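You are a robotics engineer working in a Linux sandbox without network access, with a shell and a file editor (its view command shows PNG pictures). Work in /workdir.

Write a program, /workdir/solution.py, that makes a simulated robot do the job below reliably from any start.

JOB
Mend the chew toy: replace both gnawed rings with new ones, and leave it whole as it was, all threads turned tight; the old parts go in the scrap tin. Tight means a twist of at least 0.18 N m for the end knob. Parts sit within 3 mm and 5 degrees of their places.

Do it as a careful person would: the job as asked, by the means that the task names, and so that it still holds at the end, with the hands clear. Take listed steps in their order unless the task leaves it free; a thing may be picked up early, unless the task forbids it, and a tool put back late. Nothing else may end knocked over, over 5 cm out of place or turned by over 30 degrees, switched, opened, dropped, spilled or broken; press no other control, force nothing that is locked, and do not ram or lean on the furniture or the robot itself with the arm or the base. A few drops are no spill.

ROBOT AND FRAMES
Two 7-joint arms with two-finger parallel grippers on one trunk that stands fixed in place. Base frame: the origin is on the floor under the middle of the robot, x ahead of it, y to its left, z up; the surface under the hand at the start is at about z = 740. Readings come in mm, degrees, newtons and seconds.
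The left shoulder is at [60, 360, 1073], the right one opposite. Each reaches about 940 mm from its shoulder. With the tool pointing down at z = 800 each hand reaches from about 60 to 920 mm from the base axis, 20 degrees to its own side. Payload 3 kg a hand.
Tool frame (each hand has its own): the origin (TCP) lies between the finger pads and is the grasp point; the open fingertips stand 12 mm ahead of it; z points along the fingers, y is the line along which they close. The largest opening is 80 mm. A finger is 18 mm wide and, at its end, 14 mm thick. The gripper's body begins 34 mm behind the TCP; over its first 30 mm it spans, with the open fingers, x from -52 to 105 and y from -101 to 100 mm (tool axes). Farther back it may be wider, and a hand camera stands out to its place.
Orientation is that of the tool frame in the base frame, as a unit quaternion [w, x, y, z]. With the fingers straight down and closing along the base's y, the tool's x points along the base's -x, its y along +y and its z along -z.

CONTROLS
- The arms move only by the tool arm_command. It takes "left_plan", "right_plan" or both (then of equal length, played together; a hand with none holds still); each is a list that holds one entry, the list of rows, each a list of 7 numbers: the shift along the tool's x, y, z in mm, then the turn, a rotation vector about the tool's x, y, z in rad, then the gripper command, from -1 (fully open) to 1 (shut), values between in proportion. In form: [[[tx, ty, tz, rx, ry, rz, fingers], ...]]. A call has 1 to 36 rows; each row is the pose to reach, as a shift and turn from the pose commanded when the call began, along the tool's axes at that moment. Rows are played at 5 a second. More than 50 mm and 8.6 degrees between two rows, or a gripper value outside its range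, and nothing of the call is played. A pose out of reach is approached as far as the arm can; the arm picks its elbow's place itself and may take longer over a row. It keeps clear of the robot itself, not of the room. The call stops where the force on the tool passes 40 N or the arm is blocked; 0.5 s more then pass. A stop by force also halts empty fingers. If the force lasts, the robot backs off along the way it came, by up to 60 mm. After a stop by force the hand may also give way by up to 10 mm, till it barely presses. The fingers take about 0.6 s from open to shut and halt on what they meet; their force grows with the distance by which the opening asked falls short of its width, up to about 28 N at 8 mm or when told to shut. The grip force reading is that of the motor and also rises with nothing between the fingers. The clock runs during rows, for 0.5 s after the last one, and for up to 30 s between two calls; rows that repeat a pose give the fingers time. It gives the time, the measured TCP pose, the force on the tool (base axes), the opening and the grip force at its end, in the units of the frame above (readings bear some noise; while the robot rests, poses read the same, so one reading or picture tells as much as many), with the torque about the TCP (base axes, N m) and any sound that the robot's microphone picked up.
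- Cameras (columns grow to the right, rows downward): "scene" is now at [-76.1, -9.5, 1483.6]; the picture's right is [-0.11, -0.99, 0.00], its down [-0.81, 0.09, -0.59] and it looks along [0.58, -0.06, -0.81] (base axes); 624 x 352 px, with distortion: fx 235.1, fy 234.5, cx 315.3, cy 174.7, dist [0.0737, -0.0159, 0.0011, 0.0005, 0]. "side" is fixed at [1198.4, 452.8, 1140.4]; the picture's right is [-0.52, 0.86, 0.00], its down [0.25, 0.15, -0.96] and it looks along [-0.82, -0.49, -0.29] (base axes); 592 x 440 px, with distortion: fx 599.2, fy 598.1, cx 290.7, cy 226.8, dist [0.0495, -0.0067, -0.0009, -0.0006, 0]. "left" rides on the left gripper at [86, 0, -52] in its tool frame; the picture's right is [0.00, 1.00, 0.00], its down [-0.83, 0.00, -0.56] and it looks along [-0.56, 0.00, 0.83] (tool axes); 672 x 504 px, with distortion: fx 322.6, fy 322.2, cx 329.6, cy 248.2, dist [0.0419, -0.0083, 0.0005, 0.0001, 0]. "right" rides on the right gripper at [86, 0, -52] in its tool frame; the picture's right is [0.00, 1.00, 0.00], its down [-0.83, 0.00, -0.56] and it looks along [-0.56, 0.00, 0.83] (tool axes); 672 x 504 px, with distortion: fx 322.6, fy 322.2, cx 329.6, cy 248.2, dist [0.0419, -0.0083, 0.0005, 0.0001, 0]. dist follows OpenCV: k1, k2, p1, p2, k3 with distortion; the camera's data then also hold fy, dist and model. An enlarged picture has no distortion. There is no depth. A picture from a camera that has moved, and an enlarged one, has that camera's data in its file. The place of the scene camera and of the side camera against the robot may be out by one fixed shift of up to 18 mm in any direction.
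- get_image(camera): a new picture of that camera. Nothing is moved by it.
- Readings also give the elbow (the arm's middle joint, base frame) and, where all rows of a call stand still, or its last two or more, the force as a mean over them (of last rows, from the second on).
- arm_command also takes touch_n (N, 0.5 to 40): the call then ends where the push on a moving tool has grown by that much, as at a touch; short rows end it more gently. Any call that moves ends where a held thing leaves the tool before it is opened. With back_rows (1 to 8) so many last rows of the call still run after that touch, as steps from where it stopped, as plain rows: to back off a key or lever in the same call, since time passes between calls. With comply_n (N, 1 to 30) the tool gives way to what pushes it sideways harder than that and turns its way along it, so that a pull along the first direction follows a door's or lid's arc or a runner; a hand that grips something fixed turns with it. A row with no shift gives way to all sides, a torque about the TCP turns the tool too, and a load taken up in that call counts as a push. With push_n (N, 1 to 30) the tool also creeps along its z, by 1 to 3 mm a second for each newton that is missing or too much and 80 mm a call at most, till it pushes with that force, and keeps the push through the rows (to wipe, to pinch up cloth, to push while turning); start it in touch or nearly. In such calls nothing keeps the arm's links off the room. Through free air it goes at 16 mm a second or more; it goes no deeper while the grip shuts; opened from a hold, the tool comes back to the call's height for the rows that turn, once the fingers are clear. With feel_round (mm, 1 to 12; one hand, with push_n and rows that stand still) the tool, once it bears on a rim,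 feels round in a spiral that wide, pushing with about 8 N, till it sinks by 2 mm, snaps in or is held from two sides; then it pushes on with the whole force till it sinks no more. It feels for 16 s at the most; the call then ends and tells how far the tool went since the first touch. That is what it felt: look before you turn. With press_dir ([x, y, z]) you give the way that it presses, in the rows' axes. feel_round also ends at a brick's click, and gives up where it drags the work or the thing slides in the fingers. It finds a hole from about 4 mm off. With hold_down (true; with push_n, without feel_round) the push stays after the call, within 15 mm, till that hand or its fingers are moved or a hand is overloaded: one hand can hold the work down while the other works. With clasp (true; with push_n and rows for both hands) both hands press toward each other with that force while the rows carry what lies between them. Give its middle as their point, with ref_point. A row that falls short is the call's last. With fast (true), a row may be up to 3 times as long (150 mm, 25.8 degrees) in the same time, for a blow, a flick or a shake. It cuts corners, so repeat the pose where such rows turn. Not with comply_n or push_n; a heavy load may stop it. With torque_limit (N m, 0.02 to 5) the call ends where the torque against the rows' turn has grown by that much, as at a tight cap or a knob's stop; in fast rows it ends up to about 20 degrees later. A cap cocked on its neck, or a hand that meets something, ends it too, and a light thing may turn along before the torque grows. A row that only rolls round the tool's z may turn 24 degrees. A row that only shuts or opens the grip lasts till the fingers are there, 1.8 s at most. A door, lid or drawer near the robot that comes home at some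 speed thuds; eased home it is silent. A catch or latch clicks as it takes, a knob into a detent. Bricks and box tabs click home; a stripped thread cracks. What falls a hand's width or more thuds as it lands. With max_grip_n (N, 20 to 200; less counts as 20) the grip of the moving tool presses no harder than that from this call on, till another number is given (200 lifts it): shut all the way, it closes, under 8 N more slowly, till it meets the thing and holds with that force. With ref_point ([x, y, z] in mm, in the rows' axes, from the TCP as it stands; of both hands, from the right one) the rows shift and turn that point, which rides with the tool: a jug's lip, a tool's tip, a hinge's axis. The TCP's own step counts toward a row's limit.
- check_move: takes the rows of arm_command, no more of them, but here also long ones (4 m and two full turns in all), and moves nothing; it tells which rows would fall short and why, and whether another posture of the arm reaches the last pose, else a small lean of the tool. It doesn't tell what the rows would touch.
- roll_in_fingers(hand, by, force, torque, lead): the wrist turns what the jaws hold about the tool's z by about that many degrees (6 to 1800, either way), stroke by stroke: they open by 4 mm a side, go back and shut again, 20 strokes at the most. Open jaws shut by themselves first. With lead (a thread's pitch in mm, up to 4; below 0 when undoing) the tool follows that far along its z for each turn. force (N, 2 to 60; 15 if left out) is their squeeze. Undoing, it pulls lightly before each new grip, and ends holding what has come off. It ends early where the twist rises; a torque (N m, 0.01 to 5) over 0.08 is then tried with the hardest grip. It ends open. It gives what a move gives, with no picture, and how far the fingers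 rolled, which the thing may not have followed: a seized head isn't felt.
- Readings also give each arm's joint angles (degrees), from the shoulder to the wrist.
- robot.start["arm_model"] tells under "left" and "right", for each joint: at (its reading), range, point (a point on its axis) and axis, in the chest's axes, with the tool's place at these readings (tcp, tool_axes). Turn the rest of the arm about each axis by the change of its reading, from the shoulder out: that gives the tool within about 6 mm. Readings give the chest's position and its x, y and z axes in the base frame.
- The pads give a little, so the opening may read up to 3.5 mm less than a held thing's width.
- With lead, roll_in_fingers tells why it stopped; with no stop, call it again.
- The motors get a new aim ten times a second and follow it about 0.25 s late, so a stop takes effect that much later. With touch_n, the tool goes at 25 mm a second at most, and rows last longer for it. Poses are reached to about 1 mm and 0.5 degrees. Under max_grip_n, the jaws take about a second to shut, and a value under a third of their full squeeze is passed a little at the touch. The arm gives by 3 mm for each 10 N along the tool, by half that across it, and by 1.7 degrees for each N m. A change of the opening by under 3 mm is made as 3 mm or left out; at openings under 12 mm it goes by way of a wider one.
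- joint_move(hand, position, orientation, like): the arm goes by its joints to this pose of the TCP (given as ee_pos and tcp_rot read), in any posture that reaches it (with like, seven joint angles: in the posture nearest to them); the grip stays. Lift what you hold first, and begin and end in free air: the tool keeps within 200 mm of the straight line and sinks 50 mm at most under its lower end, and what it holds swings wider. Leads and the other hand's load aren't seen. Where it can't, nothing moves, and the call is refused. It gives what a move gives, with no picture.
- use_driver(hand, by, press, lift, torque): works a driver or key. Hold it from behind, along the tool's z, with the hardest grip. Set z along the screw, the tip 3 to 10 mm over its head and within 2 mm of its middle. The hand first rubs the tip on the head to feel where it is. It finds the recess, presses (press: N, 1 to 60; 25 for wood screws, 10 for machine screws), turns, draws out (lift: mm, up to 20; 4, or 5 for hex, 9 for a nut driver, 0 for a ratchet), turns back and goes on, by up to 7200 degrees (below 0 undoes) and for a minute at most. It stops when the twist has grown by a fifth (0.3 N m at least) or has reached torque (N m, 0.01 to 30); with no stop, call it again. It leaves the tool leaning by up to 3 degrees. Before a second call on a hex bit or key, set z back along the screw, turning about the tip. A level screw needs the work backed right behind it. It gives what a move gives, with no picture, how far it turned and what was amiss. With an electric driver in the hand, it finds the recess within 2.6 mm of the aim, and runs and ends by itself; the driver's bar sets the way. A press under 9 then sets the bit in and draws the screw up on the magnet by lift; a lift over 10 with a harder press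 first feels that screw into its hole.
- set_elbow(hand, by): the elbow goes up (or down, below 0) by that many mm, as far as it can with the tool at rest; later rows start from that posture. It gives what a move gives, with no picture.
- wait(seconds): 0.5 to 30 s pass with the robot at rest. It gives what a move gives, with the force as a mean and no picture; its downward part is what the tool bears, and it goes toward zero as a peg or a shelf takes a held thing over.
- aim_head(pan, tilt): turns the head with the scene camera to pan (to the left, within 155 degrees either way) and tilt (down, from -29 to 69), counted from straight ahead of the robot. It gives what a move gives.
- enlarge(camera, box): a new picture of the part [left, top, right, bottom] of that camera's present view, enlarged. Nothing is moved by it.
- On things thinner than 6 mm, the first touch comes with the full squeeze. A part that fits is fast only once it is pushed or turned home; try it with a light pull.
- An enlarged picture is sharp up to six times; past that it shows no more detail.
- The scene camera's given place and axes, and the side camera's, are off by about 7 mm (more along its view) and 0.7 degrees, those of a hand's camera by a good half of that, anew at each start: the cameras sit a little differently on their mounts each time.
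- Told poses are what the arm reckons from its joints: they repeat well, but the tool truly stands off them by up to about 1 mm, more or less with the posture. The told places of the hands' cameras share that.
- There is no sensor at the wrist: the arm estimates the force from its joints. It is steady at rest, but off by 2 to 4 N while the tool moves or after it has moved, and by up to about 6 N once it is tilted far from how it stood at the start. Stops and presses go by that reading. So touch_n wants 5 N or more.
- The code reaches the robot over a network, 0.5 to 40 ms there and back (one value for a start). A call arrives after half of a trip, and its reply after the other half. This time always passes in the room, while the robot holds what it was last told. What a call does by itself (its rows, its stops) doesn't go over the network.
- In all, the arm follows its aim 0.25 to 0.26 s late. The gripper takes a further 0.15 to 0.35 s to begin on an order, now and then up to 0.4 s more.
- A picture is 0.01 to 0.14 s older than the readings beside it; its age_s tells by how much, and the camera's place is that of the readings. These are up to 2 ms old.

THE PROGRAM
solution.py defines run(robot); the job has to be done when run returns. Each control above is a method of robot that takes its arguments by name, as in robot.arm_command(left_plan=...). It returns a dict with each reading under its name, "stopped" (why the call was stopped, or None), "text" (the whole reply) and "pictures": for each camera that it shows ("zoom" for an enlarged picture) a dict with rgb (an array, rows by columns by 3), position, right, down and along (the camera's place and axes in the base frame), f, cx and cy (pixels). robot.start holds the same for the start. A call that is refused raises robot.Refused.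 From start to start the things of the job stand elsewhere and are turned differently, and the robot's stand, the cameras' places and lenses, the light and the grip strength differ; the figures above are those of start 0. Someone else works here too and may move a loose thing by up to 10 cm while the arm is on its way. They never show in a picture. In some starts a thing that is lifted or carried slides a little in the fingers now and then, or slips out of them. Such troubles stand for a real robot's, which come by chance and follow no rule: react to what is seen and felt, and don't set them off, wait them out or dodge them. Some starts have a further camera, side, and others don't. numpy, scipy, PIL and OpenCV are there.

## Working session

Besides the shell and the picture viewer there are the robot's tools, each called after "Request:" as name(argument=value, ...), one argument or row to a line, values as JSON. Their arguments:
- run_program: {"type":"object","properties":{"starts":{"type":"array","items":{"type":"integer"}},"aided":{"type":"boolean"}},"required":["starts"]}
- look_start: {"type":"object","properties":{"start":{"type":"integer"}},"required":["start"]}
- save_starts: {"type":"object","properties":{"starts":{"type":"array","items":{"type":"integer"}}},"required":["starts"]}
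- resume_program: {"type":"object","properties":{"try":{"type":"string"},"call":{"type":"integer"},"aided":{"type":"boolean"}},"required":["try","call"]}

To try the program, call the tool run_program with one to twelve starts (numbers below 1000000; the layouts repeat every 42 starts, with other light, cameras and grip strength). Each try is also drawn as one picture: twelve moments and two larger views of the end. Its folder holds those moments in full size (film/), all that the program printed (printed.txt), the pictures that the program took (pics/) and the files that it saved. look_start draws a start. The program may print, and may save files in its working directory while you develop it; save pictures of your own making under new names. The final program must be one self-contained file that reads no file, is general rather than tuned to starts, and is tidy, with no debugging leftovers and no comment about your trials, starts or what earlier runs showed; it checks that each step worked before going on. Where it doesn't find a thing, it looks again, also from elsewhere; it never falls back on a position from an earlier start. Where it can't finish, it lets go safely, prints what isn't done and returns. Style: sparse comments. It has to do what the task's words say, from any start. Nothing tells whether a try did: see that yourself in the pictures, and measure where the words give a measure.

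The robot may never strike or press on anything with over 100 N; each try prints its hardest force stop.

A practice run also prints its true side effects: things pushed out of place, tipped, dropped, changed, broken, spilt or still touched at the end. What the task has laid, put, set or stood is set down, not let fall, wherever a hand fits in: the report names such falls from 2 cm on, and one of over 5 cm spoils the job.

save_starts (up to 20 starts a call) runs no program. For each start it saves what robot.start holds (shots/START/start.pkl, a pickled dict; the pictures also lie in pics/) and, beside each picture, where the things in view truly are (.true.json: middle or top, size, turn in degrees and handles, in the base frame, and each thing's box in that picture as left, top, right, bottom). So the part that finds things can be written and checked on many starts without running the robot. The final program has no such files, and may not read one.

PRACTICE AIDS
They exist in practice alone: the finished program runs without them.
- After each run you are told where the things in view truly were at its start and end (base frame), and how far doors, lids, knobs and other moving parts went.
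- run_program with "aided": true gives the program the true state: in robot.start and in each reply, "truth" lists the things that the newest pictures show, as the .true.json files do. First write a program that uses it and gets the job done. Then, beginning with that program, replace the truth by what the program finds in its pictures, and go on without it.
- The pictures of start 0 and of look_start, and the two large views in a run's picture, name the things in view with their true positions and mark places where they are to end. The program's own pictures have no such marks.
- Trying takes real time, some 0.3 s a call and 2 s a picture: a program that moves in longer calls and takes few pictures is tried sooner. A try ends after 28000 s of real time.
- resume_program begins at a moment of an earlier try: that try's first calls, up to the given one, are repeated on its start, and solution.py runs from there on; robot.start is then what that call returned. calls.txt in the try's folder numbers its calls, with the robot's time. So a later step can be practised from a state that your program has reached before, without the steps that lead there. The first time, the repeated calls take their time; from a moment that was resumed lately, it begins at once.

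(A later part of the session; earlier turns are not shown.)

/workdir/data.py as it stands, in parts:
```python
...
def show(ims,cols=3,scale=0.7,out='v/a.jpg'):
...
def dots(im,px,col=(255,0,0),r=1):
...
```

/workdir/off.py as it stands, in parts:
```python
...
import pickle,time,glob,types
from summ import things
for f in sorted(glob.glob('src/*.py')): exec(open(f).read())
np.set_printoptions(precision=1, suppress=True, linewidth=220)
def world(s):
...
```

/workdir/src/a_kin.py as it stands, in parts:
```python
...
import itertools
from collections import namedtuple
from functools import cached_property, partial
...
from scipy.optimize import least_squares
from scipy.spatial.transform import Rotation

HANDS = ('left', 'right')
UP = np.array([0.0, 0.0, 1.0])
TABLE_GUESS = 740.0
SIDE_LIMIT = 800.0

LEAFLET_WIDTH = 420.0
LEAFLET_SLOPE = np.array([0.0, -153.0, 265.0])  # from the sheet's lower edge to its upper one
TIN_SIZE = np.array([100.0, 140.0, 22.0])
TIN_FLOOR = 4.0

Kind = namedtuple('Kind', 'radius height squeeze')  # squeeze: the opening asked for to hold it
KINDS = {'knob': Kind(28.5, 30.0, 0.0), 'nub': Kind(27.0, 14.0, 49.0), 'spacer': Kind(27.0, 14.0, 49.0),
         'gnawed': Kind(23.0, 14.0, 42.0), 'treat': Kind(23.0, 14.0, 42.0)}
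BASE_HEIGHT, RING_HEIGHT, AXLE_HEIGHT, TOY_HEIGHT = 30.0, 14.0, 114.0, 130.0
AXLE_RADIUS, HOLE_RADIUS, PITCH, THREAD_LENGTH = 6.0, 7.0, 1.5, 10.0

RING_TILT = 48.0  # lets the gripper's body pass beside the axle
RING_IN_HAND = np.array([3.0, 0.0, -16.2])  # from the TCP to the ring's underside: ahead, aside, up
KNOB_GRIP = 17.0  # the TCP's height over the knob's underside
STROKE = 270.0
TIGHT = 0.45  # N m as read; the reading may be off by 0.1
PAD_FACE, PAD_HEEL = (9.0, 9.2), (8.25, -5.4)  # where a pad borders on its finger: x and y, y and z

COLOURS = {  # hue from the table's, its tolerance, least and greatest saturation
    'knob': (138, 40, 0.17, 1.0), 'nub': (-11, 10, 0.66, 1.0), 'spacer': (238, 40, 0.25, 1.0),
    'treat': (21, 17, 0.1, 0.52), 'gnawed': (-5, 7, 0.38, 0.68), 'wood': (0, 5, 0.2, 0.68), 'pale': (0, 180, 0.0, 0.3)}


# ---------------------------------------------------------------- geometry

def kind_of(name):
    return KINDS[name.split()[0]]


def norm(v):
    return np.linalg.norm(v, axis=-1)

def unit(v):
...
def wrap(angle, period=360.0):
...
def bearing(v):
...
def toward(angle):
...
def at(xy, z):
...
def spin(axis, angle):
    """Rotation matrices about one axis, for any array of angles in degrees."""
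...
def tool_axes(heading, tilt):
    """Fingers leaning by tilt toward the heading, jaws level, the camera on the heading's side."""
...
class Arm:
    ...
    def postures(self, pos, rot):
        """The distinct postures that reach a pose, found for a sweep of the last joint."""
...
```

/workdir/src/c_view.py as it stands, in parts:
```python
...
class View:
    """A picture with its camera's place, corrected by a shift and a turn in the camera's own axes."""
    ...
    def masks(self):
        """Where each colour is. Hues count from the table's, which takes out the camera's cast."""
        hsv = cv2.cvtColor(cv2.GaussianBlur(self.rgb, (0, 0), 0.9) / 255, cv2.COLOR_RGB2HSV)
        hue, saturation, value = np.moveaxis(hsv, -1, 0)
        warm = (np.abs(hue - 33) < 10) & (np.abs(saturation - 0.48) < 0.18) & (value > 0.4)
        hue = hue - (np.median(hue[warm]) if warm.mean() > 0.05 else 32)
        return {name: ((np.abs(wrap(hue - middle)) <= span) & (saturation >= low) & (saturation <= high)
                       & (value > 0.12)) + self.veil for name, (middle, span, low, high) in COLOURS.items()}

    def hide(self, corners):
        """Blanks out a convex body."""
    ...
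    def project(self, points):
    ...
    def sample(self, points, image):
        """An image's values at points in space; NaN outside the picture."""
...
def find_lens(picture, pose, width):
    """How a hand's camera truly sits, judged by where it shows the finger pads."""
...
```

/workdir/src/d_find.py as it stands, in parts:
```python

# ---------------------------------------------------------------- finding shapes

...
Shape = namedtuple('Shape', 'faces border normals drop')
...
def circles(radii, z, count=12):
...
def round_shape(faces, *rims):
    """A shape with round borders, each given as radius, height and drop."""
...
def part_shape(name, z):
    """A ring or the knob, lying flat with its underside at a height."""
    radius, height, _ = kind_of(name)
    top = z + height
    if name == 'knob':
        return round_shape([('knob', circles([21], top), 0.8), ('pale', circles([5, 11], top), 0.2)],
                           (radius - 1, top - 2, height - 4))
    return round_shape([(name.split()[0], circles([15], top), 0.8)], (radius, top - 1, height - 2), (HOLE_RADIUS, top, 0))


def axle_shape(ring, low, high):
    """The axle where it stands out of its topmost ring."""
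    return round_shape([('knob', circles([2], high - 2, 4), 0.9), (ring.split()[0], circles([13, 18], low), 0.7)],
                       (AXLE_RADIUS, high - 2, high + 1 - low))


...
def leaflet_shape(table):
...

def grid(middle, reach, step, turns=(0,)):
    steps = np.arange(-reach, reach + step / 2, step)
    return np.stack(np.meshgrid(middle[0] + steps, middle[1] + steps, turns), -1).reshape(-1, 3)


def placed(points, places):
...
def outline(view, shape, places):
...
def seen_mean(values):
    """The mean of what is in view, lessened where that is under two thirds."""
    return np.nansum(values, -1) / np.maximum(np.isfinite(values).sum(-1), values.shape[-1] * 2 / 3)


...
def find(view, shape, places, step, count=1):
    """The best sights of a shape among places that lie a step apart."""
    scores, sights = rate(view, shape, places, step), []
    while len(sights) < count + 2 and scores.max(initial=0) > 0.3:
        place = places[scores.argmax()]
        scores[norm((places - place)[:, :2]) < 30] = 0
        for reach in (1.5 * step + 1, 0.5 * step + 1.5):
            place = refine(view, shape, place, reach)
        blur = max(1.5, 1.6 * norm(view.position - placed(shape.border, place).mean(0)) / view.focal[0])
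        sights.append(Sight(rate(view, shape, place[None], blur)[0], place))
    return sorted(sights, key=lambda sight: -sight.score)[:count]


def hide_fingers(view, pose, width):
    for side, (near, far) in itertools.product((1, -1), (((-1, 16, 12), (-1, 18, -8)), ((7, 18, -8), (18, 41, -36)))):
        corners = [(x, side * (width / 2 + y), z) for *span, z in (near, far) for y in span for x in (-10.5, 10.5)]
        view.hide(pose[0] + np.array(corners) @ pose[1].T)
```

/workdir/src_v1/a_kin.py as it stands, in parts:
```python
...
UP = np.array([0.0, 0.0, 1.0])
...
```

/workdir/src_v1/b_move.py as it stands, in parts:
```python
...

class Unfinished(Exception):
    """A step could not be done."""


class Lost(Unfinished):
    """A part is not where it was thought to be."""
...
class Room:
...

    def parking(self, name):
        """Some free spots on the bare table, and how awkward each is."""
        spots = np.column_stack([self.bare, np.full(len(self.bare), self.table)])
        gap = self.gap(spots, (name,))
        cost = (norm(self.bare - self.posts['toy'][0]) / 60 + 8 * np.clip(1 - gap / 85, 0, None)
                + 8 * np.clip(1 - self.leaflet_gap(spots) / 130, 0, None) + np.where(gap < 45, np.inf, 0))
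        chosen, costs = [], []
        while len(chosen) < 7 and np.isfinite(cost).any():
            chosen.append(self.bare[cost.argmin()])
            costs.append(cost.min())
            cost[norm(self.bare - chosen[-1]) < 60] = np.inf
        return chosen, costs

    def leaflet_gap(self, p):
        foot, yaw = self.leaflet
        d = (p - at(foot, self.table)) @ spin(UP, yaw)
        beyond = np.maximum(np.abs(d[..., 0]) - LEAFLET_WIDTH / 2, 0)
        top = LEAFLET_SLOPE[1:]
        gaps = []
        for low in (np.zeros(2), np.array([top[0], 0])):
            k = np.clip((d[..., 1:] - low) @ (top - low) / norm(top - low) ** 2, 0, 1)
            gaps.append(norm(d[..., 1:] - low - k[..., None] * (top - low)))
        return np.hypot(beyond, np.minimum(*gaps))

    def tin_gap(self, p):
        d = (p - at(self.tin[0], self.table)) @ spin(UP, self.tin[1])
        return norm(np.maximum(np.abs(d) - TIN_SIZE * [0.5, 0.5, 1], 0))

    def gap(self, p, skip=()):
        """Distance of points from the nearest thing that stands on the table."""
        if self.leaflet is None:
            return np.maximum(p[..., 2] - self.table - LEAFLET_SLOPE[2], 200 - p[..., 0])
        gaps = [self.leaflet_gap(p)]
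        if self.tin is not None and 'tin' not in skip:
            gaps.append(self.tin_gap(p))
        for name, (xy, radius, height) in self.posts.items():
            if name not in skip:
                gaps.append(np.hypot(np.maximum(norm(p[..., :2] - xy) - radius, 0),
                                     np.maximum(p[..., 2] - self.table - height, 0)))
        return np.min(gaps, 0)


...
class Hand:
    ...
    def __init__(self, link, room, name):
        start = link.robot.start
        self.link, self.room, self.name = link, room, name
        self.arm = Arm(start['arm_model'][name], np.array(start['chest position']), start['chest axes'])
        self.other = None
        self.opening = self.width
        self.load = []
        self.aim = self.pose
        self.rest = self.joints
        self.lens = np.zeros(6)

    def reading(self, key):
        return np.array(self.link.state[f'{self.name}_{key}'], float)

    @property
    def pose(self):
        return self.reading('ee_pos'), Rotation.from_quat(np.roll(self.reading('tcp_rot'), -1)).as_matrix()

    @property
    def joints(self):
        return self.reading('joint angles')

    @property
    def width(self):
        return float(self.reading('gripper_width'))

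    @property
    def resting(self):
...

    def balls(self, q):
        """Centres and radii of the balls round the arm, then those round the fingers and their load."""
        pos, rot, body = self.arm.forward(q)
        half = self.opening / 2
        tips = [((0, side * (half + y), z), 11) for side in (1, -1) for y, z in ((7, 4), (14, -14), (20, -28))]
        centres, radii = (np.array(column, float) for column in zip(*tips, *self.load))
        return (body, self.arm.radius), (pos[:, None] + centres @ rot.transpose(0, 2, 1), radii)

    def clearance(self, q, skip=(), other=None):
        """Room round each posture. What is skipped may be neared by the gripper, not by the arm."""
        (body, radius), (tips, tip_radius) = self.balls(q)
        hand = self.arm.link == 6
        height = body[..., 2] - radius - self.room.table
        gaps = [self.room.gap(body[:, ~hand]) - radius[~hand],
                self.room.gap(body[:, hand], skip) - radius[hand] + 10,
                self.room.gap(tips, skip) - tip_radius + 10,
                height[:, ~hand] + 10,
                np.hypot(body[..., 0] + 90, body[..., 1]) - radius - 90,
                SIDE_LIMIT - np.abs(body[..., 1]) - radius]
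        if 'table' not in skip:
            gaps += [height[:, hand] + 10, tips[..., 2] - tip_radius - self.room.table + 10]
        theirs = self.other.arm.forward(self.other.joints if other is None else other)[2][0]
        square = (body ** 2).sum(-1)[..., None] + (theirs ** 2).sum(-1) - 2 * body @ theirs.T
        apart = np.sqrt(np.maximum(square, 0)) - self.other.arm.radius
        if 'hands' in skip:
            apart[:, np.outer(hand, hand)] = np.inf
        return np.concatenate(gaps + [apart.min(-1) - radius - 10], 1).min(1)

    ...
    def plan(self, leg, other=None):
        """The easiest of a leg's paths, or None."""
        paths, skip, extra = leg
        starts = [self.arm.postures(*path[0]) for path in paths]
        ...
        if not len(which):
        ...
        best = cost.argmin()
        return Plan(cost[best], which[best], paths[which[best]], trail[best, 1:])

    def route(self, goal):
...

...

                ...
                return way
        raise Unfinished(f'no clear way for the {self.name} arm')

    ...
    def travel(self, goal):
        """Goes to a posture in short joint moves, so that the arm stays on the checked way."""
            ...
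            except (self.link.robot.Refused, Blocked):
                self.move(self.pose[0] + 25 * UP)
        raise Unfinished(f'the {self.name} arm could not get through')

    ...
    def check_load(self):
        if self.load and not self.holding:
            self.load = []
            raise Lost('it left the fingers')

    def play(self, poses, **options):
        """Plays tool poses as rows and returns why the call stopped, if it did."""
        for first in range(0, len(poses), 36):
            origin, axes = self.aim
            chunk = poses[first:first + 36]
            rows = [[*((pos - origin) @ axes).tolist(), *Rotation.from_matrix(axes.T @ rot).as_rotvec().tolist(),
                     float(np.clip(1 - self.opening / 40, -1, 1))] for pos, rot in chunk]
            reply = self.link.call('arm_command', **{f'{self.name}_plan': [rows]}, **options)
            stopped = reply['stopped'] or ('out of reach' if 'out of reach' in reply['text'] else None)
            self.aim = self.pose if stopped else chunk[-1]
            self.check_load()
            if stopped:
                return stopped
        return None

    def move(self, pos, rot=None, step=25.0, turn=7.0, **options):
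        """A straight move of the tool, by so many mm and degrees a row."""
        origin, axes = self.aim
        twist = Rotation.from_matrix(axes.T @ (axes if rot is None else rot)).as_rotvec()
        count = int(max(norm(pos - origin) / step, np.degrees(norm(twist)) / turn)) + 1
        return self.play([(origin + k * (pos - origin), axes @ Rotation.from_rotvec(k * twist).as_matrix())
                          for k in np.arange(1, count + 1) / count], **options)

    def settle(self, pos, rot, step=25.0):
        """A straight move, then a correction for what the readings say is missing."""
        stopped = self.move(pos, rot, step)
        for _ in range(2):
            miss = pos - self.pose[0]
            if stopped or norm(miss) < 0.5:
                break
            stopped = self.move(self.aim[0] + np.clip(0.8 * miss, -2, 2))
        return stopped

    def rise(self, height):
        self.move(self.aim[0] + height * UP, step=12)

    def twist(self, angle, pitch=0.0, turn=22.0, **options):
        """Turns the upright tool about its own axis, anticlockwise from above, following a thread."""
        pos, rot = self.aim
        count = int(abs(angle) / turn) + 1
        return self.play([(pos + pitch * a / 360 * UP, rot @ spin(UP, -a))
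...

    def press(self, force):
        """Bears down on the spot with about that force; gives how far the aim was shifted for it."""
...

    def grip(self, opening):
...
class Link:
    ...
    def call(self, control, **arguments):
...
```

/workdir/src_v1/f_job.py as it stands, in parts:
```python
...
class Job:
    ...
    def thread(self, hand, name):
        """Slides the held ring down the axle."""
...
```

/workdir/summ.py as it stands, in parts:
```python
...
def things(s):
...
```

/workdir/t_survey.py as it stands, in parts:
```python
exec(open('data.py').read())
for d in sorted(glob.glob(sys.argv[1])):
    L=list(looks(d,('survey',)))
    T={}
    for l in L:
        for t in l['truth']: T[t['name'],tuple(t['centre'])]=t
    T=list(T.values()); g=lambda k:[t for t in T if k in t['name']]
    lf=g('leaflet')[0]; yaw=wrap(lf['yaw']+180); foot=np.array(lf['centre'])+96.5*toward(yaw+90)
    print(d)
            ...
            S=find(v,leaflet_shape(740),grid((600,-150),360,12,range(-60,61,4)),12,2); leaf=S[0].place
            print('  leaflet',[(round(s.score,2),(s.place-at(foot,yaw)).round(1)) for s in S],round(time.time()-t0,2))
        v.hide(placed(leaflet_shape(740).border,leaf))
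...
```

View /workdir/v/a.jpg

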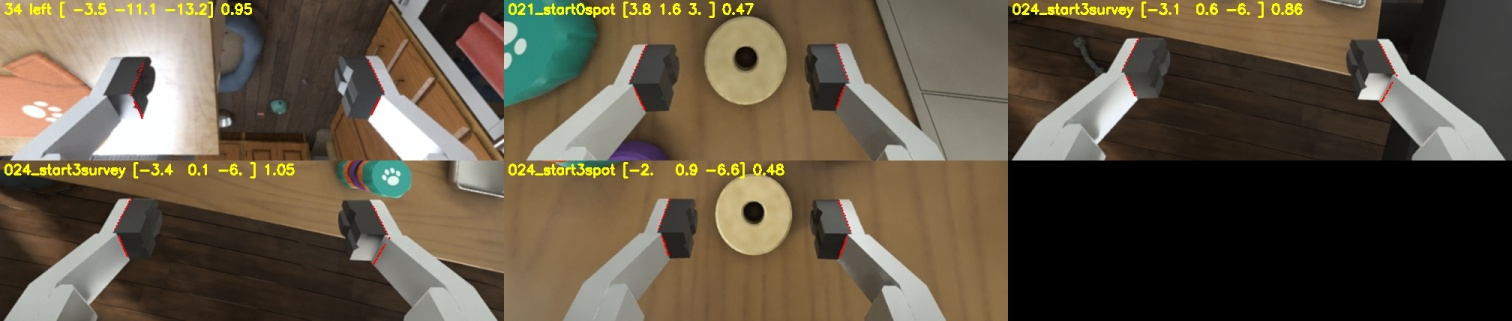

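```bash
cd /workdir && python3 - <<'EOF'
s=open('t_survey.py').read()
s=s.replace("""    T={}
    for l in L:
        for t in l['truth']: T[t['name'],tuple(t['centre'])]=t
    T=list(T.values()); g""","""    T=things(int(d.split('start')[1])%42)
    for t in T: t.setdefault('centre',t.get('top')); t['name']=t['name'].replace('scrap','tin')
    g""").replace("for d in sorted","from summ import things\nims=[]\nfor d in sorted")
s=s.replace("            print('  leaflet',[(round(s.score,2),","            im=v.rgb.copy(); dots(im,v.project(outline(v,leaflet_shape(740),leaf)[0])); ims.append(im[:260,180:620])\n            print('  leaflet',[(f'{s.score:.2f}',")
s+="show(ims[:9],3,1.1)\n"
open('t_survey.py','w').write(s)
EOF
python3 t_survey.py 'runs/024*'
```

```text
runs/024_start1
  leaflet [('0.83', array([ 1.9, -1.1,  0.1])), ('0.79', array([ 7.7,  5.4, -2. ]))] 0.88
    | knob 1.00:3 0.53:293 | new 1.00:4 0.95:5 0.55:216 | tin 0.99:6/0 0.65:199/70 2.0
    | knob 1.00:2 0.00:36 | new 1.00:3 1.00:3 0.43:131 | tin 1.00:3/-0 0.49:26/90 0.7
    | knob 0.99:3 | new 0.96:4 0.94:6 0.64:202 | tin 0.95:8/-0 0.81:26/1 0.6
runs/024_start3
  leaflet [('0.92', array([-1.9, -7. , -0.8])), ('0.87', array([-3.3, -7.2, -0.5]))] 0.85
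    | knob 1.00:4 0.78:284 | new 1.00:6 1.00:5 0.56:331 | tin 0.99:5/-0 0.90:420/4 1.9
    | knob 1.00:4 | new 1.00:5 1.00:5 0.36:380 | tin 0.97:4/0 0.47:29/-7 0.7
    | knob 1.00:3 0.21:36 | new 1.00:5 0.97:5 0.33:83 | tin 0.99:4/-0 0.53:30/-13 0.6
runs/024_start4
  leaflet [('0.98', array([ 3.4,  9.6, -1.1])), ('0.87', array([ 8.2,  3.9, -3.3]))] 0.63
    | knob 1.00:4 0.79:180 | new 0.99:4 0.96:6 | tin 0.97:9/-1 0.71:32/-6 1.5
    | knob 1.00:3 | new 1.00:3 0.99:5 | tin 0.92:8/1 0.58:23/-18 0.5
    | knob 1.00:4 | new 1.00:3 0.94:6 | tin 0.48:35/-15 0.24:21/-41 0.6
runs/024_start5
  leaflet [('0.73', array([ 0.4, -0.3, -0.9])), ('0.72', array([-0. , -0.7, -0.9]))] 0.6
    | knob 0.82:4 0.64:194 | new 1.00:1 0.77:343 | tin 0.69:12/75 0.59:25/89 1.8
    | knob 1.00:3 0.00:343 | new 1.00:3 1.00:4 | tin 0.98:2/-0 0.71:18/-12 0.6
    | knob 0.84:1 0.23:451 | new 1.00:1 1.00:1 | tin 0.58:31/-18 0.56:135/-66 0.6
runs/024_start6
  leaflet [('0.81', array([ 4.5, -2.4, -1.3])), ('0.72', array([-0.1, -5.5, -0.5]))] 0.75
    | knob 1.00:2 0.68:290 | new 1.00:4 0.80:418 0.51:185 | tin 0.97:3/0 0.61:19/2 1.8
    | knob 1.00:3 | new 1.00:3 1.00:3 | tin 0.99:3/0 0.59:171/-84 0.7
    | knob 1.00:2 | new 1.00:3 1.00:2 0.46:216 | tin 0.98:5/-1 0.76:22/-0 0.6
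runs/024_start7
  leaflet [('0.62', array([ 3.7,  1.5, -0.6])), ('0.57', array([-35.7,   1.4,  -0. ]))] 0.71
    | knob 0.72:421 0.00:352 | new 1.00:2 1.00:1 0.69:336 | tin 1.00:4/1 0.67:210/-73 1.9
    | knob 1.00:2 0.00:375 | new 1.00:1 1.00:2 | tin 0.98:4/-0 0.45:494/-39 0.6
    | knob 1.00:3 | new 1.00:4 1.00:3 | tin 0.75:20/3 0.62:23/88 0.6
```

View /workdir/v/a.jpg

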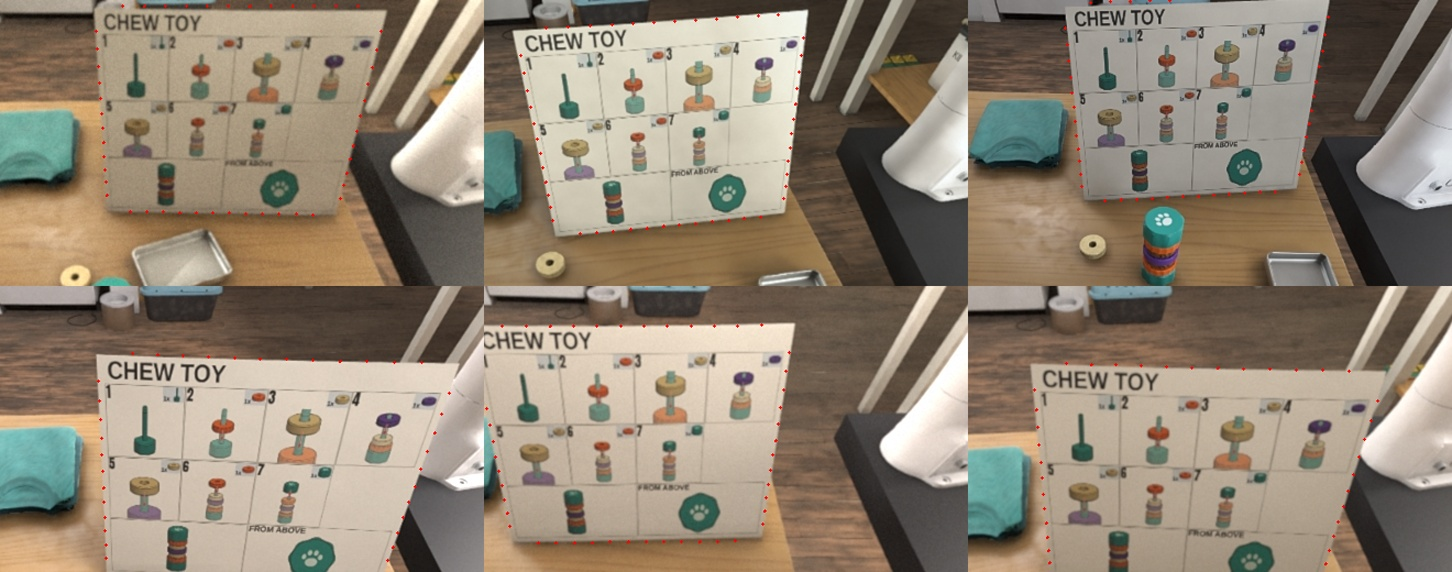

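```bash
cd /workdir && cat > /tmp/c.py <<'EOF'
exec(open('off.py').read())
A={}
for s in range(42):
    link,room,H=world(s); foot,yaw=room.leaflet
    A.setdefault('foot',[]).append([*foot,yaw])
    for k,xy in [(k.split()[0],v[0]) for k,v in room.posts.items()]+[('tin',room.tin[0])]:
        A.setdefault(k,[]).append(((xy-foot)@spin(UP,yaw)[:2,:2]))
for k,v in A.items(): print(k,np.min(v,0),np.max(v,0))
EOF
python3 /tmp/c.py; cat ex/t_routes.py
```

```text
foot [ 446.9 -385.4  -15. ] [676.8  -8.7  35. ]
toy [-50.7  65.7] [260.1 316.6]
treat [-56.5  22.1] [389.9 332.9]
tin [-196.7   99.7] [118.1 266. ]
exec(open('off.py').read())
import sys
class Eyes:
    def __init__(s,*a): pass
for s in range(int(sys.argv[1]),42,2):
    link,room,H=world(s); job=Job(link.robot); job.room=room; job.hands=H
    if room.tin is None: room.tin=(room.leaflet[0]-190*toward(room.leaflet[1])[:2]+190*toward(room.leaflet[1]+90)[:2],room.leaflet[1])
    foot,yaw=room.leaflet
    room.bare=np.array([foot+u*toward(yaw)[:2]+v*toward(yaw+90)[:2] for u in range(-180,260,10) for v in range(40,280,10)])
    out=[];t=time.time()
    for h,sg in zip(H,(1,-1)): h.rest=h.plan(Leg([[(np.array([380,sg*450,1150.]),tool_axes(180,0))]])).postures[0]
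    def travel(h,q):
        h.dbg=None
        try: r=h.route(q); out.append(f'{len(r)}'+(f'{h.dbg}' if h.dbg and h.dbg!=(45,20) else ''))
        except Unfinished: out.append('FAIL')
        setq(h,q)
    Hand.travel=travel
    for h in H: setq(h,h.rest)
    def do(a,b,name):
        h=job.choose(a(),b())
        if h is None: out.append('NOHAND '+name); return
        out.append(h.name[0]); h.opening=70
        p=h.plan(a()); travel(h,p.postures[0]); room.posts.pop(name,None); h.load=[((0,0,3),27)]; h.opening=50
        if name=='knob': room.place('toy',job.toy,114)
        p2=h.plan(b()); travel(h,p2.postures[0]); h.load=[]; out.append(f'c{p.cost:.0f},{p2.cost:.0f}'); return p2
    p=do(lambda:job.screw_leg(1),lambda:job.parking_leg('knob'),'knob'); room.place('knob',p.path[1][0])
    for i,n in zip((4,3,2,1),('nub 2','gnawed 2','spacer','gnawed 1')):
        p=do(lambda:job.axle_leg(i),job.tin_leg if i%2 else lambda:job.parking_leg(n),n)
        if i%2==0: room.place(n,p.path[1][0])
        else: job.tin_ends.pop(p.index//24)
    for i,n in zip((1,2,3,4),('treat 1','spacer','treat 2','nub 2')): do(lambda:job.table_leg(n),lambda:job.axle_leg(i),n)
    do(lambda:job.table_leg('knob'),lambda:job.screw_leg(-1),'knob')
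    print(s,' '.join(out),round(time.time()-t),flush=True)
```

```bash
cd /workdir && python3 - <<'EOF'
def sub(path,*pairs):
    s=open(path).read()
    for a,b in pairs:
        assert s.count(a)==1,(path,a,s.count(a))
        s=s.replace(a,b)
    open(path,'w').write(s)
open('edit.py','w').write('''def sub(path,*pairs):
    s=open(path).read()
    for a,b in pairs:
        assert s.count(a)==1,(path,a,s.count(a))
        s=s.replace(a,b)
    open(path,'w').write(s)
def cut(path,a,b,new):
    s=open(path).read(); i=s.index(a); j=s.index(b,i) if b else len(s)
    open(path,'w').write(s[:i]+new+s[j:])
''')
from edit import cut
cut('src/a_kin.py',"HANDS = ","# ------",'''HANDS = ('left', 'right')
UP = np.array([0.0, 0.0, 1.0])
TABLE = 740.0
SIDE_LIMIT = 800.0
ATTEMPTS = 8

CAMERA = np.array([86.0, 0.0, -52.0])
PAD_FACE, PAD_HEEL = (9.0, 9.2), (8.25, -5.4)  # where a pad borders on its finger: x and y, y and z

LEAFLET_WIDTH = 420.0
LEAFLET_SLOPE = np.array([0.0, -153.0, 265.0])  # from the sheet's lower edge to its upper one
TIN_SIZE = np.array([100.0, 140.0, 22.0])
TIN_FLOOR = TABLE + 4.0

# squeeze: the opening asked for to hold it; tilt: the fingers' lean, which lets the gripper pass beside the axle;
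# hold: from the TCP to its underside, as ahead, aside and up
Kind = namedtuple('Kind', 'radius height squeeze tilt hold', defaults=(48.0, (3.0, 0.0, -16.2)))
KINDS = {'knob': Kind(28.5, 30.0, 0.0, 0.0, (0.0, 0.0, -17.0)),
         'nub': Kind(27.0, 14.0, 49.0), 'spacer': Kind(27.0, 14.0, 49.0),
         'gnawed': Kind(23.0, 14.0, 41.5), 'treat': Kind(23.0, 14.0, 41.5)}
BASE_HEIGHT, RING_HEIGHT, AXLE_HEIGHT, TOY_HEIGHT = 30.0, 14.0, 114.0, 130.0
AXLE_RADIUS, HOLE_RADIUS = 6.0, 7.0
PITCH = 1.5
THREAD_TURN = 2340.0  # degrees from the thread's start to a little past the knob's seat
OVERRUN = 55.0  # how far the whole toy turns along past that seat
STROKE = 270.0
TIGHT = 0.45  # N m as read; the reading may be off by 0.1

WOOD = np.array([1.0, 0.767, 0.5])
COLOURS = {  # hue, its tolerance, least and greatest saturation
    'knob': (170, 40, 0.17, 1.0), 'nub': (21, 10, 0.67, 1.0), 'spacer': (270, 40, 0.25, 1.0),
    'treat': (53, 17, 0.1, 0.52), 'gnawed': (27, 7, 0.38, 0.7),
    'wood': (32, 6, 0.22, 0.68), 'pale': (0, 180, 0.0, 0.32)}


''')
cut('src/b_move.py',"class Unfinished","    def parking",'''class Trouble(Exception):
    """A step did not work out."""


class Blocked(Trouble):
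    """A move met something."""


Leg = namedtuple('Leg', 'paths skip extra', defaults=((), 0.0))  # tool paths to choose from, and their own costs
Plan = namedtuple('Plan', 'cost path postures')


def level(rings):
    return TABLE + BASE_HEIGHT + rings * RING_HEIGHT


class Room:
    """Where things are known to be."""

    def __init__(self):
        self.leaflet = self.tin = None  # x, y and turn
        self.spots = {}  # the toy and the loose parts on the table
        self.scrapped = {}
        self.stack = ['nub 1', 'gnawed 1', 'spacer', 'gnawed 2', 'nub 2', 'knob']
        self.slack = 0.0  # degrees by which the knob is undone
        self.bare = np.zeros((0, 2))

    @property
    def knob_level(self):
        return level(5) + PITCH * np.clip(self.slack, 0, THREAD_TURN) / 360

''')
sub('src/b_move.py',
("np.full(len(self.bare), self.table)","np.full(len(self.bare), TABLE)"),
("self.posts['toy'][0]","self.spots['toy']"),
("""        foot, yaw = self.leaflet
        d = (p - at(foot, self.table)) @ spin(UP, yaw)""","""        d = (p - at(self.leaflet, TABLE)) @ spin(UP, self.leaflet[2])"""),
("(p - at(self.tin[0], self.table)) @ spin(UP, self.tin[1])","(p - at(self.tin, TABLE)) @ spin(UP, self.tin[2])"),
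("""        if self.leaflet is None:
            return np.maximum(p[..., 2] - self.table -""","""        if not len(self.bare):
            return np.maximum(p[..., 2] - TABLE -"""),
("if self.tin is not None and 'tin' not in skip","if 'tin' not in skip"),
("""        for name, (xy, radius, height) in self.posts.items():
            if name not in skip:
""","""        for name, xy in self.spots.items():
            if name not in skip:
                radius, height = (kind_of('knob').radius, TOY_HEIGHT) if name == 'toy' else kind_of(name)[:2]
"""),
("p[..., 2] - self.table - height","p[..., 2] - TABLE - height"),
("        self.load = []\n        self.aim = self.pose\n        self.rest = self.joints\n        self.lens = np.zeros(6)\n","        self.part, self.tilt = None, 0.0\n        self.aim = self.pose\n        self.rest = self.joints\n"),
("""    @property
    def resting(self):""","""    @property
    def heading(self):
        return bearing(self.pose[1][:, 0])

    @property
    def resting(self):"""),
("        centres, radii = (np.array(column, float) for column in zip(*tips, *self.load))","        if self.part:\n            tips.append(((0, 0, 3), kind_of(self.part).radius))\n        centres, radii = (np.array(column, float) for column in zip(*tips))"),
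("radius - self.room.table\n","radius - TABLE\n"),("tip_radius - self.room.table + 10","tip_radius - TABLE + 10"),
("Plan(cost[best], which[best], paths","Plan(cost[best], paths"),
("raise Unfinished(f'no clear way","raise Trouble(f'no clear way"),
("                self.move(self.pose[0] + 25 * UP)\n        raise Unfinished(","                self.rise(25)\n        raise Trouble("),
("""        if self.load and not self.holding:
            self.load = []
            raise Lost('it left the fingers')""","""        if self.part and not self.holding:
            self.part = None
            raise Trouble('the part left the fingers')"""),
)
cut('src/b_move.py',"    def play(","    def press(",'''    def play(self, poses, **options):
        for first in range(0, len(poses), 36):
            origin, axes = self.aim
            chunk = poses[first:first + 36]
            rows = [[*((pos - origin) @ axes).tolist(), *Rotation.from_matrix(axes.T @ rot).as_rotvec().tolist(),
                     float(np.clip(1 - self.opening / 40, -1, 1))] for pos, rot in chunk]
            reply = self.link.call('arm_command', **{f'{self.name}_plan': [rows]}, **options)
            short = 'out of reach' in reply['text']
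            self.aim = self.pose if reply['stopped'] or short else chunk[-1]
            self.check_load()
            if reply['stopped'] or norm(self.aim[0] - chunk[-1][0]) > 5:
                raise Blocked(reply['stopped'] or 'a pose is out of reach')

    def move(self, pos, rot=None, step=25.0, turn=7.0, **options):
        """A straight move of the tool, by so many mm and degrees a row."""
        origin, axes = self.aim
        twist = Rotation.from_matrix(axes.T @ (axes if rot is None else rot)).as_rotvec()
        count = int(max(norm(pos - origin) / step, np.degrees(norm(twist)) / turn)) + 1
        self.play([(origin + k * (pos - origin), axes @ Rotation.from_rotvec(k * twist).as_matrix())
                   for k in np.arange(1, count + 1) / count], **options)

    def settle(self, pos, rot, step=25.0, **options):
        """A straight move, then a correction for what the readings say is missing."""
        self.move(pos, rot, step, **options)
        for _ in range(2):
            miss = pos - self.pose[0]
            if norm(miss) > 0.5:
                self.move(self.aim[0] + np.clip(0.8 * miss, -2, 2))

    def lower(self, depth, step):
        """Goes down to a seat; a touch counts as a mishap only well above it."""
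        goal = self.aim[0] - depth * UP
        try:
            self.move(goal, step=step, touch_n=9)
        except Blocked:
            if self.pose[0][2] > goal[2] + 6:
                raise

    def rise(self, height, step=12.0):
        self.move(self.aim[0] + height * UP, step=step)

    def twist(self, angle, pitch=0.0):
        """Turns the upright tool about its own axis, anticlockwise from above, following a thread."""
        pos, rot = self.aim
        count = int(abs(angle) / 22) + 1
        self.play([(pos + pitch * a / 360 * UP, rot @ spin(UP, -a)) for a in angle * np.arange(1, count + 1) / count])

''')
sub('src/b_move.py',("        self.load = []\n        self.grip(self.width + slack)","        self.part = None\n        self.grip(min(self.width + slack, 80))"))
cut('src/c_view.py','''        """Where each colour is.''',"    def hide",'''        """Where each colour is, once the camera's cast is taken out by the colour of the wood."""
        rgb = cv2.GaussianBlur(self.rgb, (0, 0), 0.9) / 255
        hue, saturation, value = cv2.split(cv2.cvtColor(rgb, cv2.COLOR_RGB2HSV))
        wood = (np.abs(hue - 33) < 9) & (np.abs(saturation - 0.5) < 0.17) & (np.abs(value - 0.68) < 0.3)
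        if wood.mean() > 0.05:
            gains = WOOD / np.median(rgb[wood & (saturation >= np.median(saturation[wood]))], 0)
            rgb *= np.clip(gains / gains[1], 0.85, 1.18)
            hue, saturation, value = cv2.split(cv2.cvtColor(rgb, cv2.COLOR_RGB2HSV))
        return {name: ((np.abs(wrap(hue - middle)) <= span) & (saturation >= low) & (saturation <= high)
                       & (value > 0.12)) + self.veil for name, (middle, span, low, high) in COLOURS.items()}

''')
sub('src/d_find.py',("radius, height, _ = kind_of(name)","radius, height = kind_of(name)[:2]"),
('''    """The mean of what is in view, lessened where that is under two thirds."""
    return np.nansum(values, -1) / np.maximum(np.isfinite(values).sum(-1), values.shape[-1] * 2 / 3)''','''    """A mean in which what is out of view counts as doubtful."""
    return np.nan_to_num(values, nan=0.4).mean(-1)'''),
("blur = max(1.5, 1.6 *","blur = max(1.5, step / 2, 1.6 *"))
cut('src/d_find.py',"def axle_shape","def grid",'''def axle_shape(stack):
    """The axle where it stands out of its topmost ring."""
    low, tip = level(len(stack)), TABLE + AXLE_HEIGHT - 2
    return round_shape([('knob', circles([2], tip, 4), 0.9), (stack[-1].split()[0], circles([13, 18], low), 0.7)],
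                       (AXLE_RADIUS, tip, tip + 3 - low))


def rectangle_shape(middle, long, short, wood):
    """A pale rectangle, given by its middle and its half sides, and points of the table beside it."""
    k = np.linspace(-0.8, 0.8, 12)[:, None]
    sides = ((long, short), (-long, short), (short, long), (-short, long))
    face = [middle + a * long + b * short for a in np.linspace(-0.8, 0.8, 5) for b in (-0.7, 0, 0.7)]
    return Shape([('pale', np.array(face), 0.8), ('wood', np.array(wood), 0.5)],
                 np.concatenate([middle + out + k * along for out, along in sides]),
                 np.repeat([unit(out) for out, _ in sides], len(k), 0), np.zeros(4 * len(k)))


def tin_shape():
    short, long, _ = np.diag(TIN_SIZE / 2)
    rim = (TABLE + TIN_SIZE[2]) * UP
    around = [rim + a * long + b * short for a in (-1.2, 0, 1.2) for b in (-1.3, 0, 1.3) if a or b]
    return rectangle_shape(rim, long, short, around)


def leaflet_shape():
    return rectangle_shape(TABLE * UP + LEAFLET_SLOPE / 2, np.array([LEAFLET_WIDTH / 2, 0, 0]), LEAFLET_SLOPE / 2,
                           [(x, 25, TABLE) for x in range(-160, 161, 40)])


''')
EOF
cat > src/e_eyes.py <<'EOF'


class Eyes:
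    """Finds things with the hands' cameras and keeps the room up to date."""

    def __init__(self, link, room):
        self.link, self.room = link, room
        self.lenses = {name: [] for name in HANDS}

    def look(self, hand, hide_part=True):
        picture = self.link.call('get_image', camera=hand.name)['pictures'][hand.name]
        lenses = self.lenses[hand.name]
        if hand.part is None and len(lenses) < 5:
            lens, misses = find_lens(picture, hand.pose, hand.width)
            if misses.std() < 0.5:
                lenses.append(lens)
        view = View(picture, np.median(lenses or [np.zeros(6)], 0))
        hide_fingers(view, hand.pose, hand.width)
        if hand.part and hide_part:
            radius, height = kind_of(hand.part)[:2]
            view.hide(hand.underside(hand.part) + np.concatenate([circles([radius + 3], z) for z in (0, height)]))
        return view

    def look_down(self, hand, xy, height):
        """Looks at a spot from a height. The leaflet is left out, since it shows drawings of the parts."""
        paths, extra = [], []
        for heading, lean in itertools.product(range(0, 360, 30), (0, 14, 28, 40)):
            rot = tool_axes(heading, 24 + lean)
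            camera = at(xy, TABLE + height) - height * np.tan(np.radians(lean)) * toward(heading)
            paths.append([(camera - rot @ CAMERA, rot)])
            extra.append(lean / 4)
        plan = hand.plan(Leg(paths, (), extra))
        if plan:
            hand.travel(plan.postures[0])
        view = self.look(hand)
        view.hide(placed(leaflet_shape().border, self.room.leaflet))
        return view

    def overviews(self, hand):
        """Views of the table in front of the leaflet, each from another place."""
        spots = [(-30, 180, 0), (240, 170, 0), (100, 320, 0), (-190, 140, 0), (400, 200, 0), (100, 70, 0)]
        for spot in placed(np.array(spots), self.room.leaflet):
            yield self.look_down(hand, spot, 480), spot

    def sights(self, view, name, middle, reach, count=1):
        if name == 'tin':
            return find(view, tin_shape(), grid(middle, reach, 7, range(0, 180, 7)), 7)
        if name == 'toy' and 'knob' not in self.room.stack:
            return find(view, axle_shape(self.room.stack), grid(middle, reach, 2.5), 2.5)
        shape = part_shape('knob', self.room.knob_level) if name == 'toy' else part_shape(name, TABLE)
        return find(view, shape, grid(middle, reach, 3), 3, count)

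    def find_leaflet(self, hand):
        sights = []
        for xy, heading in (((600, 270), -90), ((450, 330), -70), ((700, 150), -105), ((420, 100), -50)):
            hand.travel(hand.posture(at(xy, TABLE + 390), tool_axes(heading, 74)))
            sights += find(self.look(hand), leaflet_shape(), grid((600, -150), 360, 12, range(-60, 61, 4)), 12)
            if best_of(sights, 0.85):
                break
        if not best_of(sights, 0.6):
            raise Trouble('the leaflet is not to be seen, so no way round it is safe')
        self.room.leaflet = best_of(sights, 0.6)[0]

    def survey(self, hand):
        """Finds the toy, the new rings, the tin and the bare parts of the table."""
        self.find_leaflet(hand)
        wanted, sights, views = {'toy': 1, 'tin': 1, 'treat': 2}, defaultdict(list), []
        for view, spot in self.overviews(hand):
            views.append(view)
            for name, count in wanted.items():
                sights[name] += self.sights(view, name, spot, 400, count)
            if len(views) > 1 and all(len(best_of(sights[name], 0.9)) >= count for name, count in wanted.items()):
                break
        found = {name: best_of(sights[name], 0.72) for name in wanted}
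        for name, count in wanted.items():
            if len(found[name]) < count:
                raise Trouble(f'a thing is not to be seen: {name}')
        toy = found['toy'][0][:2]
        near, far = sorted((place[:2] for place in found['treat'][:2]), key=lambda xy: norm(xy - toy))
        self.room.tin, self.room.spots = found['tin'][0], {'toy': toy, 'treat 1': near, 'treat 2': far}
        self.room.bare = self.bare_spots(views)
        return len(self.room.bare) > 0

    def bare_spots(self, views):
        """Spots well inside the table's top. The floor is wooden too, but darker, and it shifts between views."""
        cells = grid(self.room.spots['toy'], 400, 10) + TABLE * UP
        wood = np.array([view.sample(cells, view.masks['wood']) for view in views])
        shade = np.array([view.sample(cells, view.shades)[:, 1] for view in views])
        wood *= shade > np.array([np.percentile(s[w > 0.5], 70) - 0.45 for s, w in zip(shade, wood)])[:, None]
        things = np.concatenate([placed(tin_shape().border, self.room.tin)[:, :2], list(self.room.spots.values()),
                                 placed(np.outer([-0.5, 0.5], [LEAFLET_WIDTH, 0, 0]), self.room.leaflet)[:, :2]])
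        between = Delaunay(things).find_simplex(cells[:, :2]) >= 0
        top = (between | (np.fmin.reduce(wood) > 0.5)).reshape(81, 81)
        top = ndimage.binary_erosion(ndimage.binary_fill_holes(top), np.ones((3, 3)), 4)
        return cells[ndimage.binary_propagation(top & between.reshape(top.shape), mask=top).ravel(), :2]

    def note(self, view, name, middle, reach):
        """Updates a thing's place from a view; tells whether it was seen."""
        taken = [xy for other, xy in self.room.spots.items() if other != name and name not in ('toy', 'tin')]
        for place in best_of(self.sights(view, name, middle, reach, 3), 0.72):
            if name == 'tin':
                self.room.move_tin(place)
                return True
            if all(norm(place[:2] - xy) > 35 for xy in taken) and self.room.tin_gap(at(place, TABLE)) > 10:
                self.room.spots[name] = place[:2]
                return True
        return False

    def search(self, hand, name, near):
        """Looks for a thing round a spot, then all over the table."""
        return (self.note(self.look_down(hand, near, 340), name, near, 200)
                or any(self.note(view, name, spot, 400) for view, spot in self.overviews(hand)))

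    def spot(self, hand, name):
        """Looks at a thing from close by; gives how far it is from where it was thought to be."""
        old = self.room.place_of(name)
        if self.note(self.look(hand), name, old, 120):
            return self.room.place_of(name) - old
        found = self.search(hand, name, old)
        raise Trouble(f'the {name} was moved' if found else f'the {name} is not to be seen')

    def vacant(self, hand, xy):
        """Whether a spot shows nothing but wood."""
        view = self.look(hand)
        wood = view.sample(at(xy, 0) + circles([12, 25, 38], TABLE + 7), view.masks['wood'])
        return (wood < 0.5).sum() < 6

    def lies_at(self, hand, name, pos, reach):
        """Where a part is seen lying flat near a place, or None."""
        places = best_of(find(self.look(hand, False), part_shape(name, pos[2]), grid(pos, reach, 2), 2), 0.65)
        return places[0][:2] if places else None

    def new_in_tin(self, hand, name):
        """Notes a ring that lies in the tin besides the known ones; tells whether there is one."""
        places = grid(self.room.tin, 70, 2.5)
        places = places[self.room.tin_gap(places + TABLE * UP) == 0]
        for place in best_of(find(self.look(hand), part_shape(name, TIN_FLOOR), places, 2.5, 2), 0.5):
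            if all(norm(place[:2] - xy) > 20 for xy in self.room.scrapped.values()):
                self.room.scrapped[name] = place[:2]
                return True
        return False

    def tops_axle(self, hand, name):
        """Whether a part lies on the axle, over the known ones."""
        shape = part_shape(name, self.room.knob_level) if name == 'knob' else axle_shape(self.room.stack + [name])
        return bool(best_of(find(self.look(hand), shape, grid(self.room.spots['toy'], 25, 2.5), 2.5), 0.72))

    def clings(self, hand, name):
        """Whether a part that was let go still hangs on a finger."""
        if name != 'knob':
            return self.lies_at(hand, name, hand.underside(name), 14) is not None
        view = self.look(hand)
        return seen_mean(view.sample(hand.pose[0] + circles([8], 3), view.masks['knob'])) > 0.6

    def toy_lift(self, hand):
        """The height at which the spacer shows under the held knob."""
        view, heights = self.look(hand), np.arange(level(0), level(5), 0.5)
        side = hand.pose[0] * [1, 1, 0] + kind_of('spacer').radius * toward(hand.heading + np.arange(-35, 36, 5))
        band = np.nan_to_num(view.sample(side + heights[:, None, None] * UP, view.masks['spacer'])).mean(1)
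        if band.sum() < 8:
            raise Trouble('the toy does not show under the knob')
        return band @ heights / band.sum()
EOF
cat >> src/d_find.py <<'EOF'
EOF
python3 - <<'EOF'
from edit import *
sub('src/d_find.py',("def hide_fingers",'''def best_of(sights, least):
    """The distinct places of the sights that score well enough, the best first."""
    places = []
    for score, place in sorted(sights, key=lambda sight: -sight.score):
        if score >= least and all(norm((place - other)[:2]) > 30 for other in places):
            places.append(place)
    return places


def hide_fingers'''))
sub('src/a_kin.py',("from collections import namedtuple","from collections import defaultdict, namedtuple\nfrom contextlib import suppress"),("from scipy.spatial.transform","from scipy.spatial import Delaunay\nfrom scipy.spatial.transform"))
sub('src/b_move.py',("    def parking(",'''    def place_of(self, name):
        return self.tin[:2] if name == 'tin' else self.spots[name]

    def move_tin(self, place):
        place = at(place, self.tin[2] + wrap(place[2] - self.tin[2], 180))
        turn = spin(UP, place[2] - self.tin[2])[:2, :2]
        self.scrapped = {name: place[:2] + turn @ (xy - self.tin[:2]) for name, xy in self.scrapped.items()}
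        self.tin = place

    def parking('''),
("    def balls(self, q):",'''    def underside(self, name):
        """Where a part's underside is when it is held as it should be."""
        return self.pose[0] + spin(UP, self.heading) @ kind_of(name).hold

    def balls(self, q):'''))
EOF
```

```text
(no output)
```

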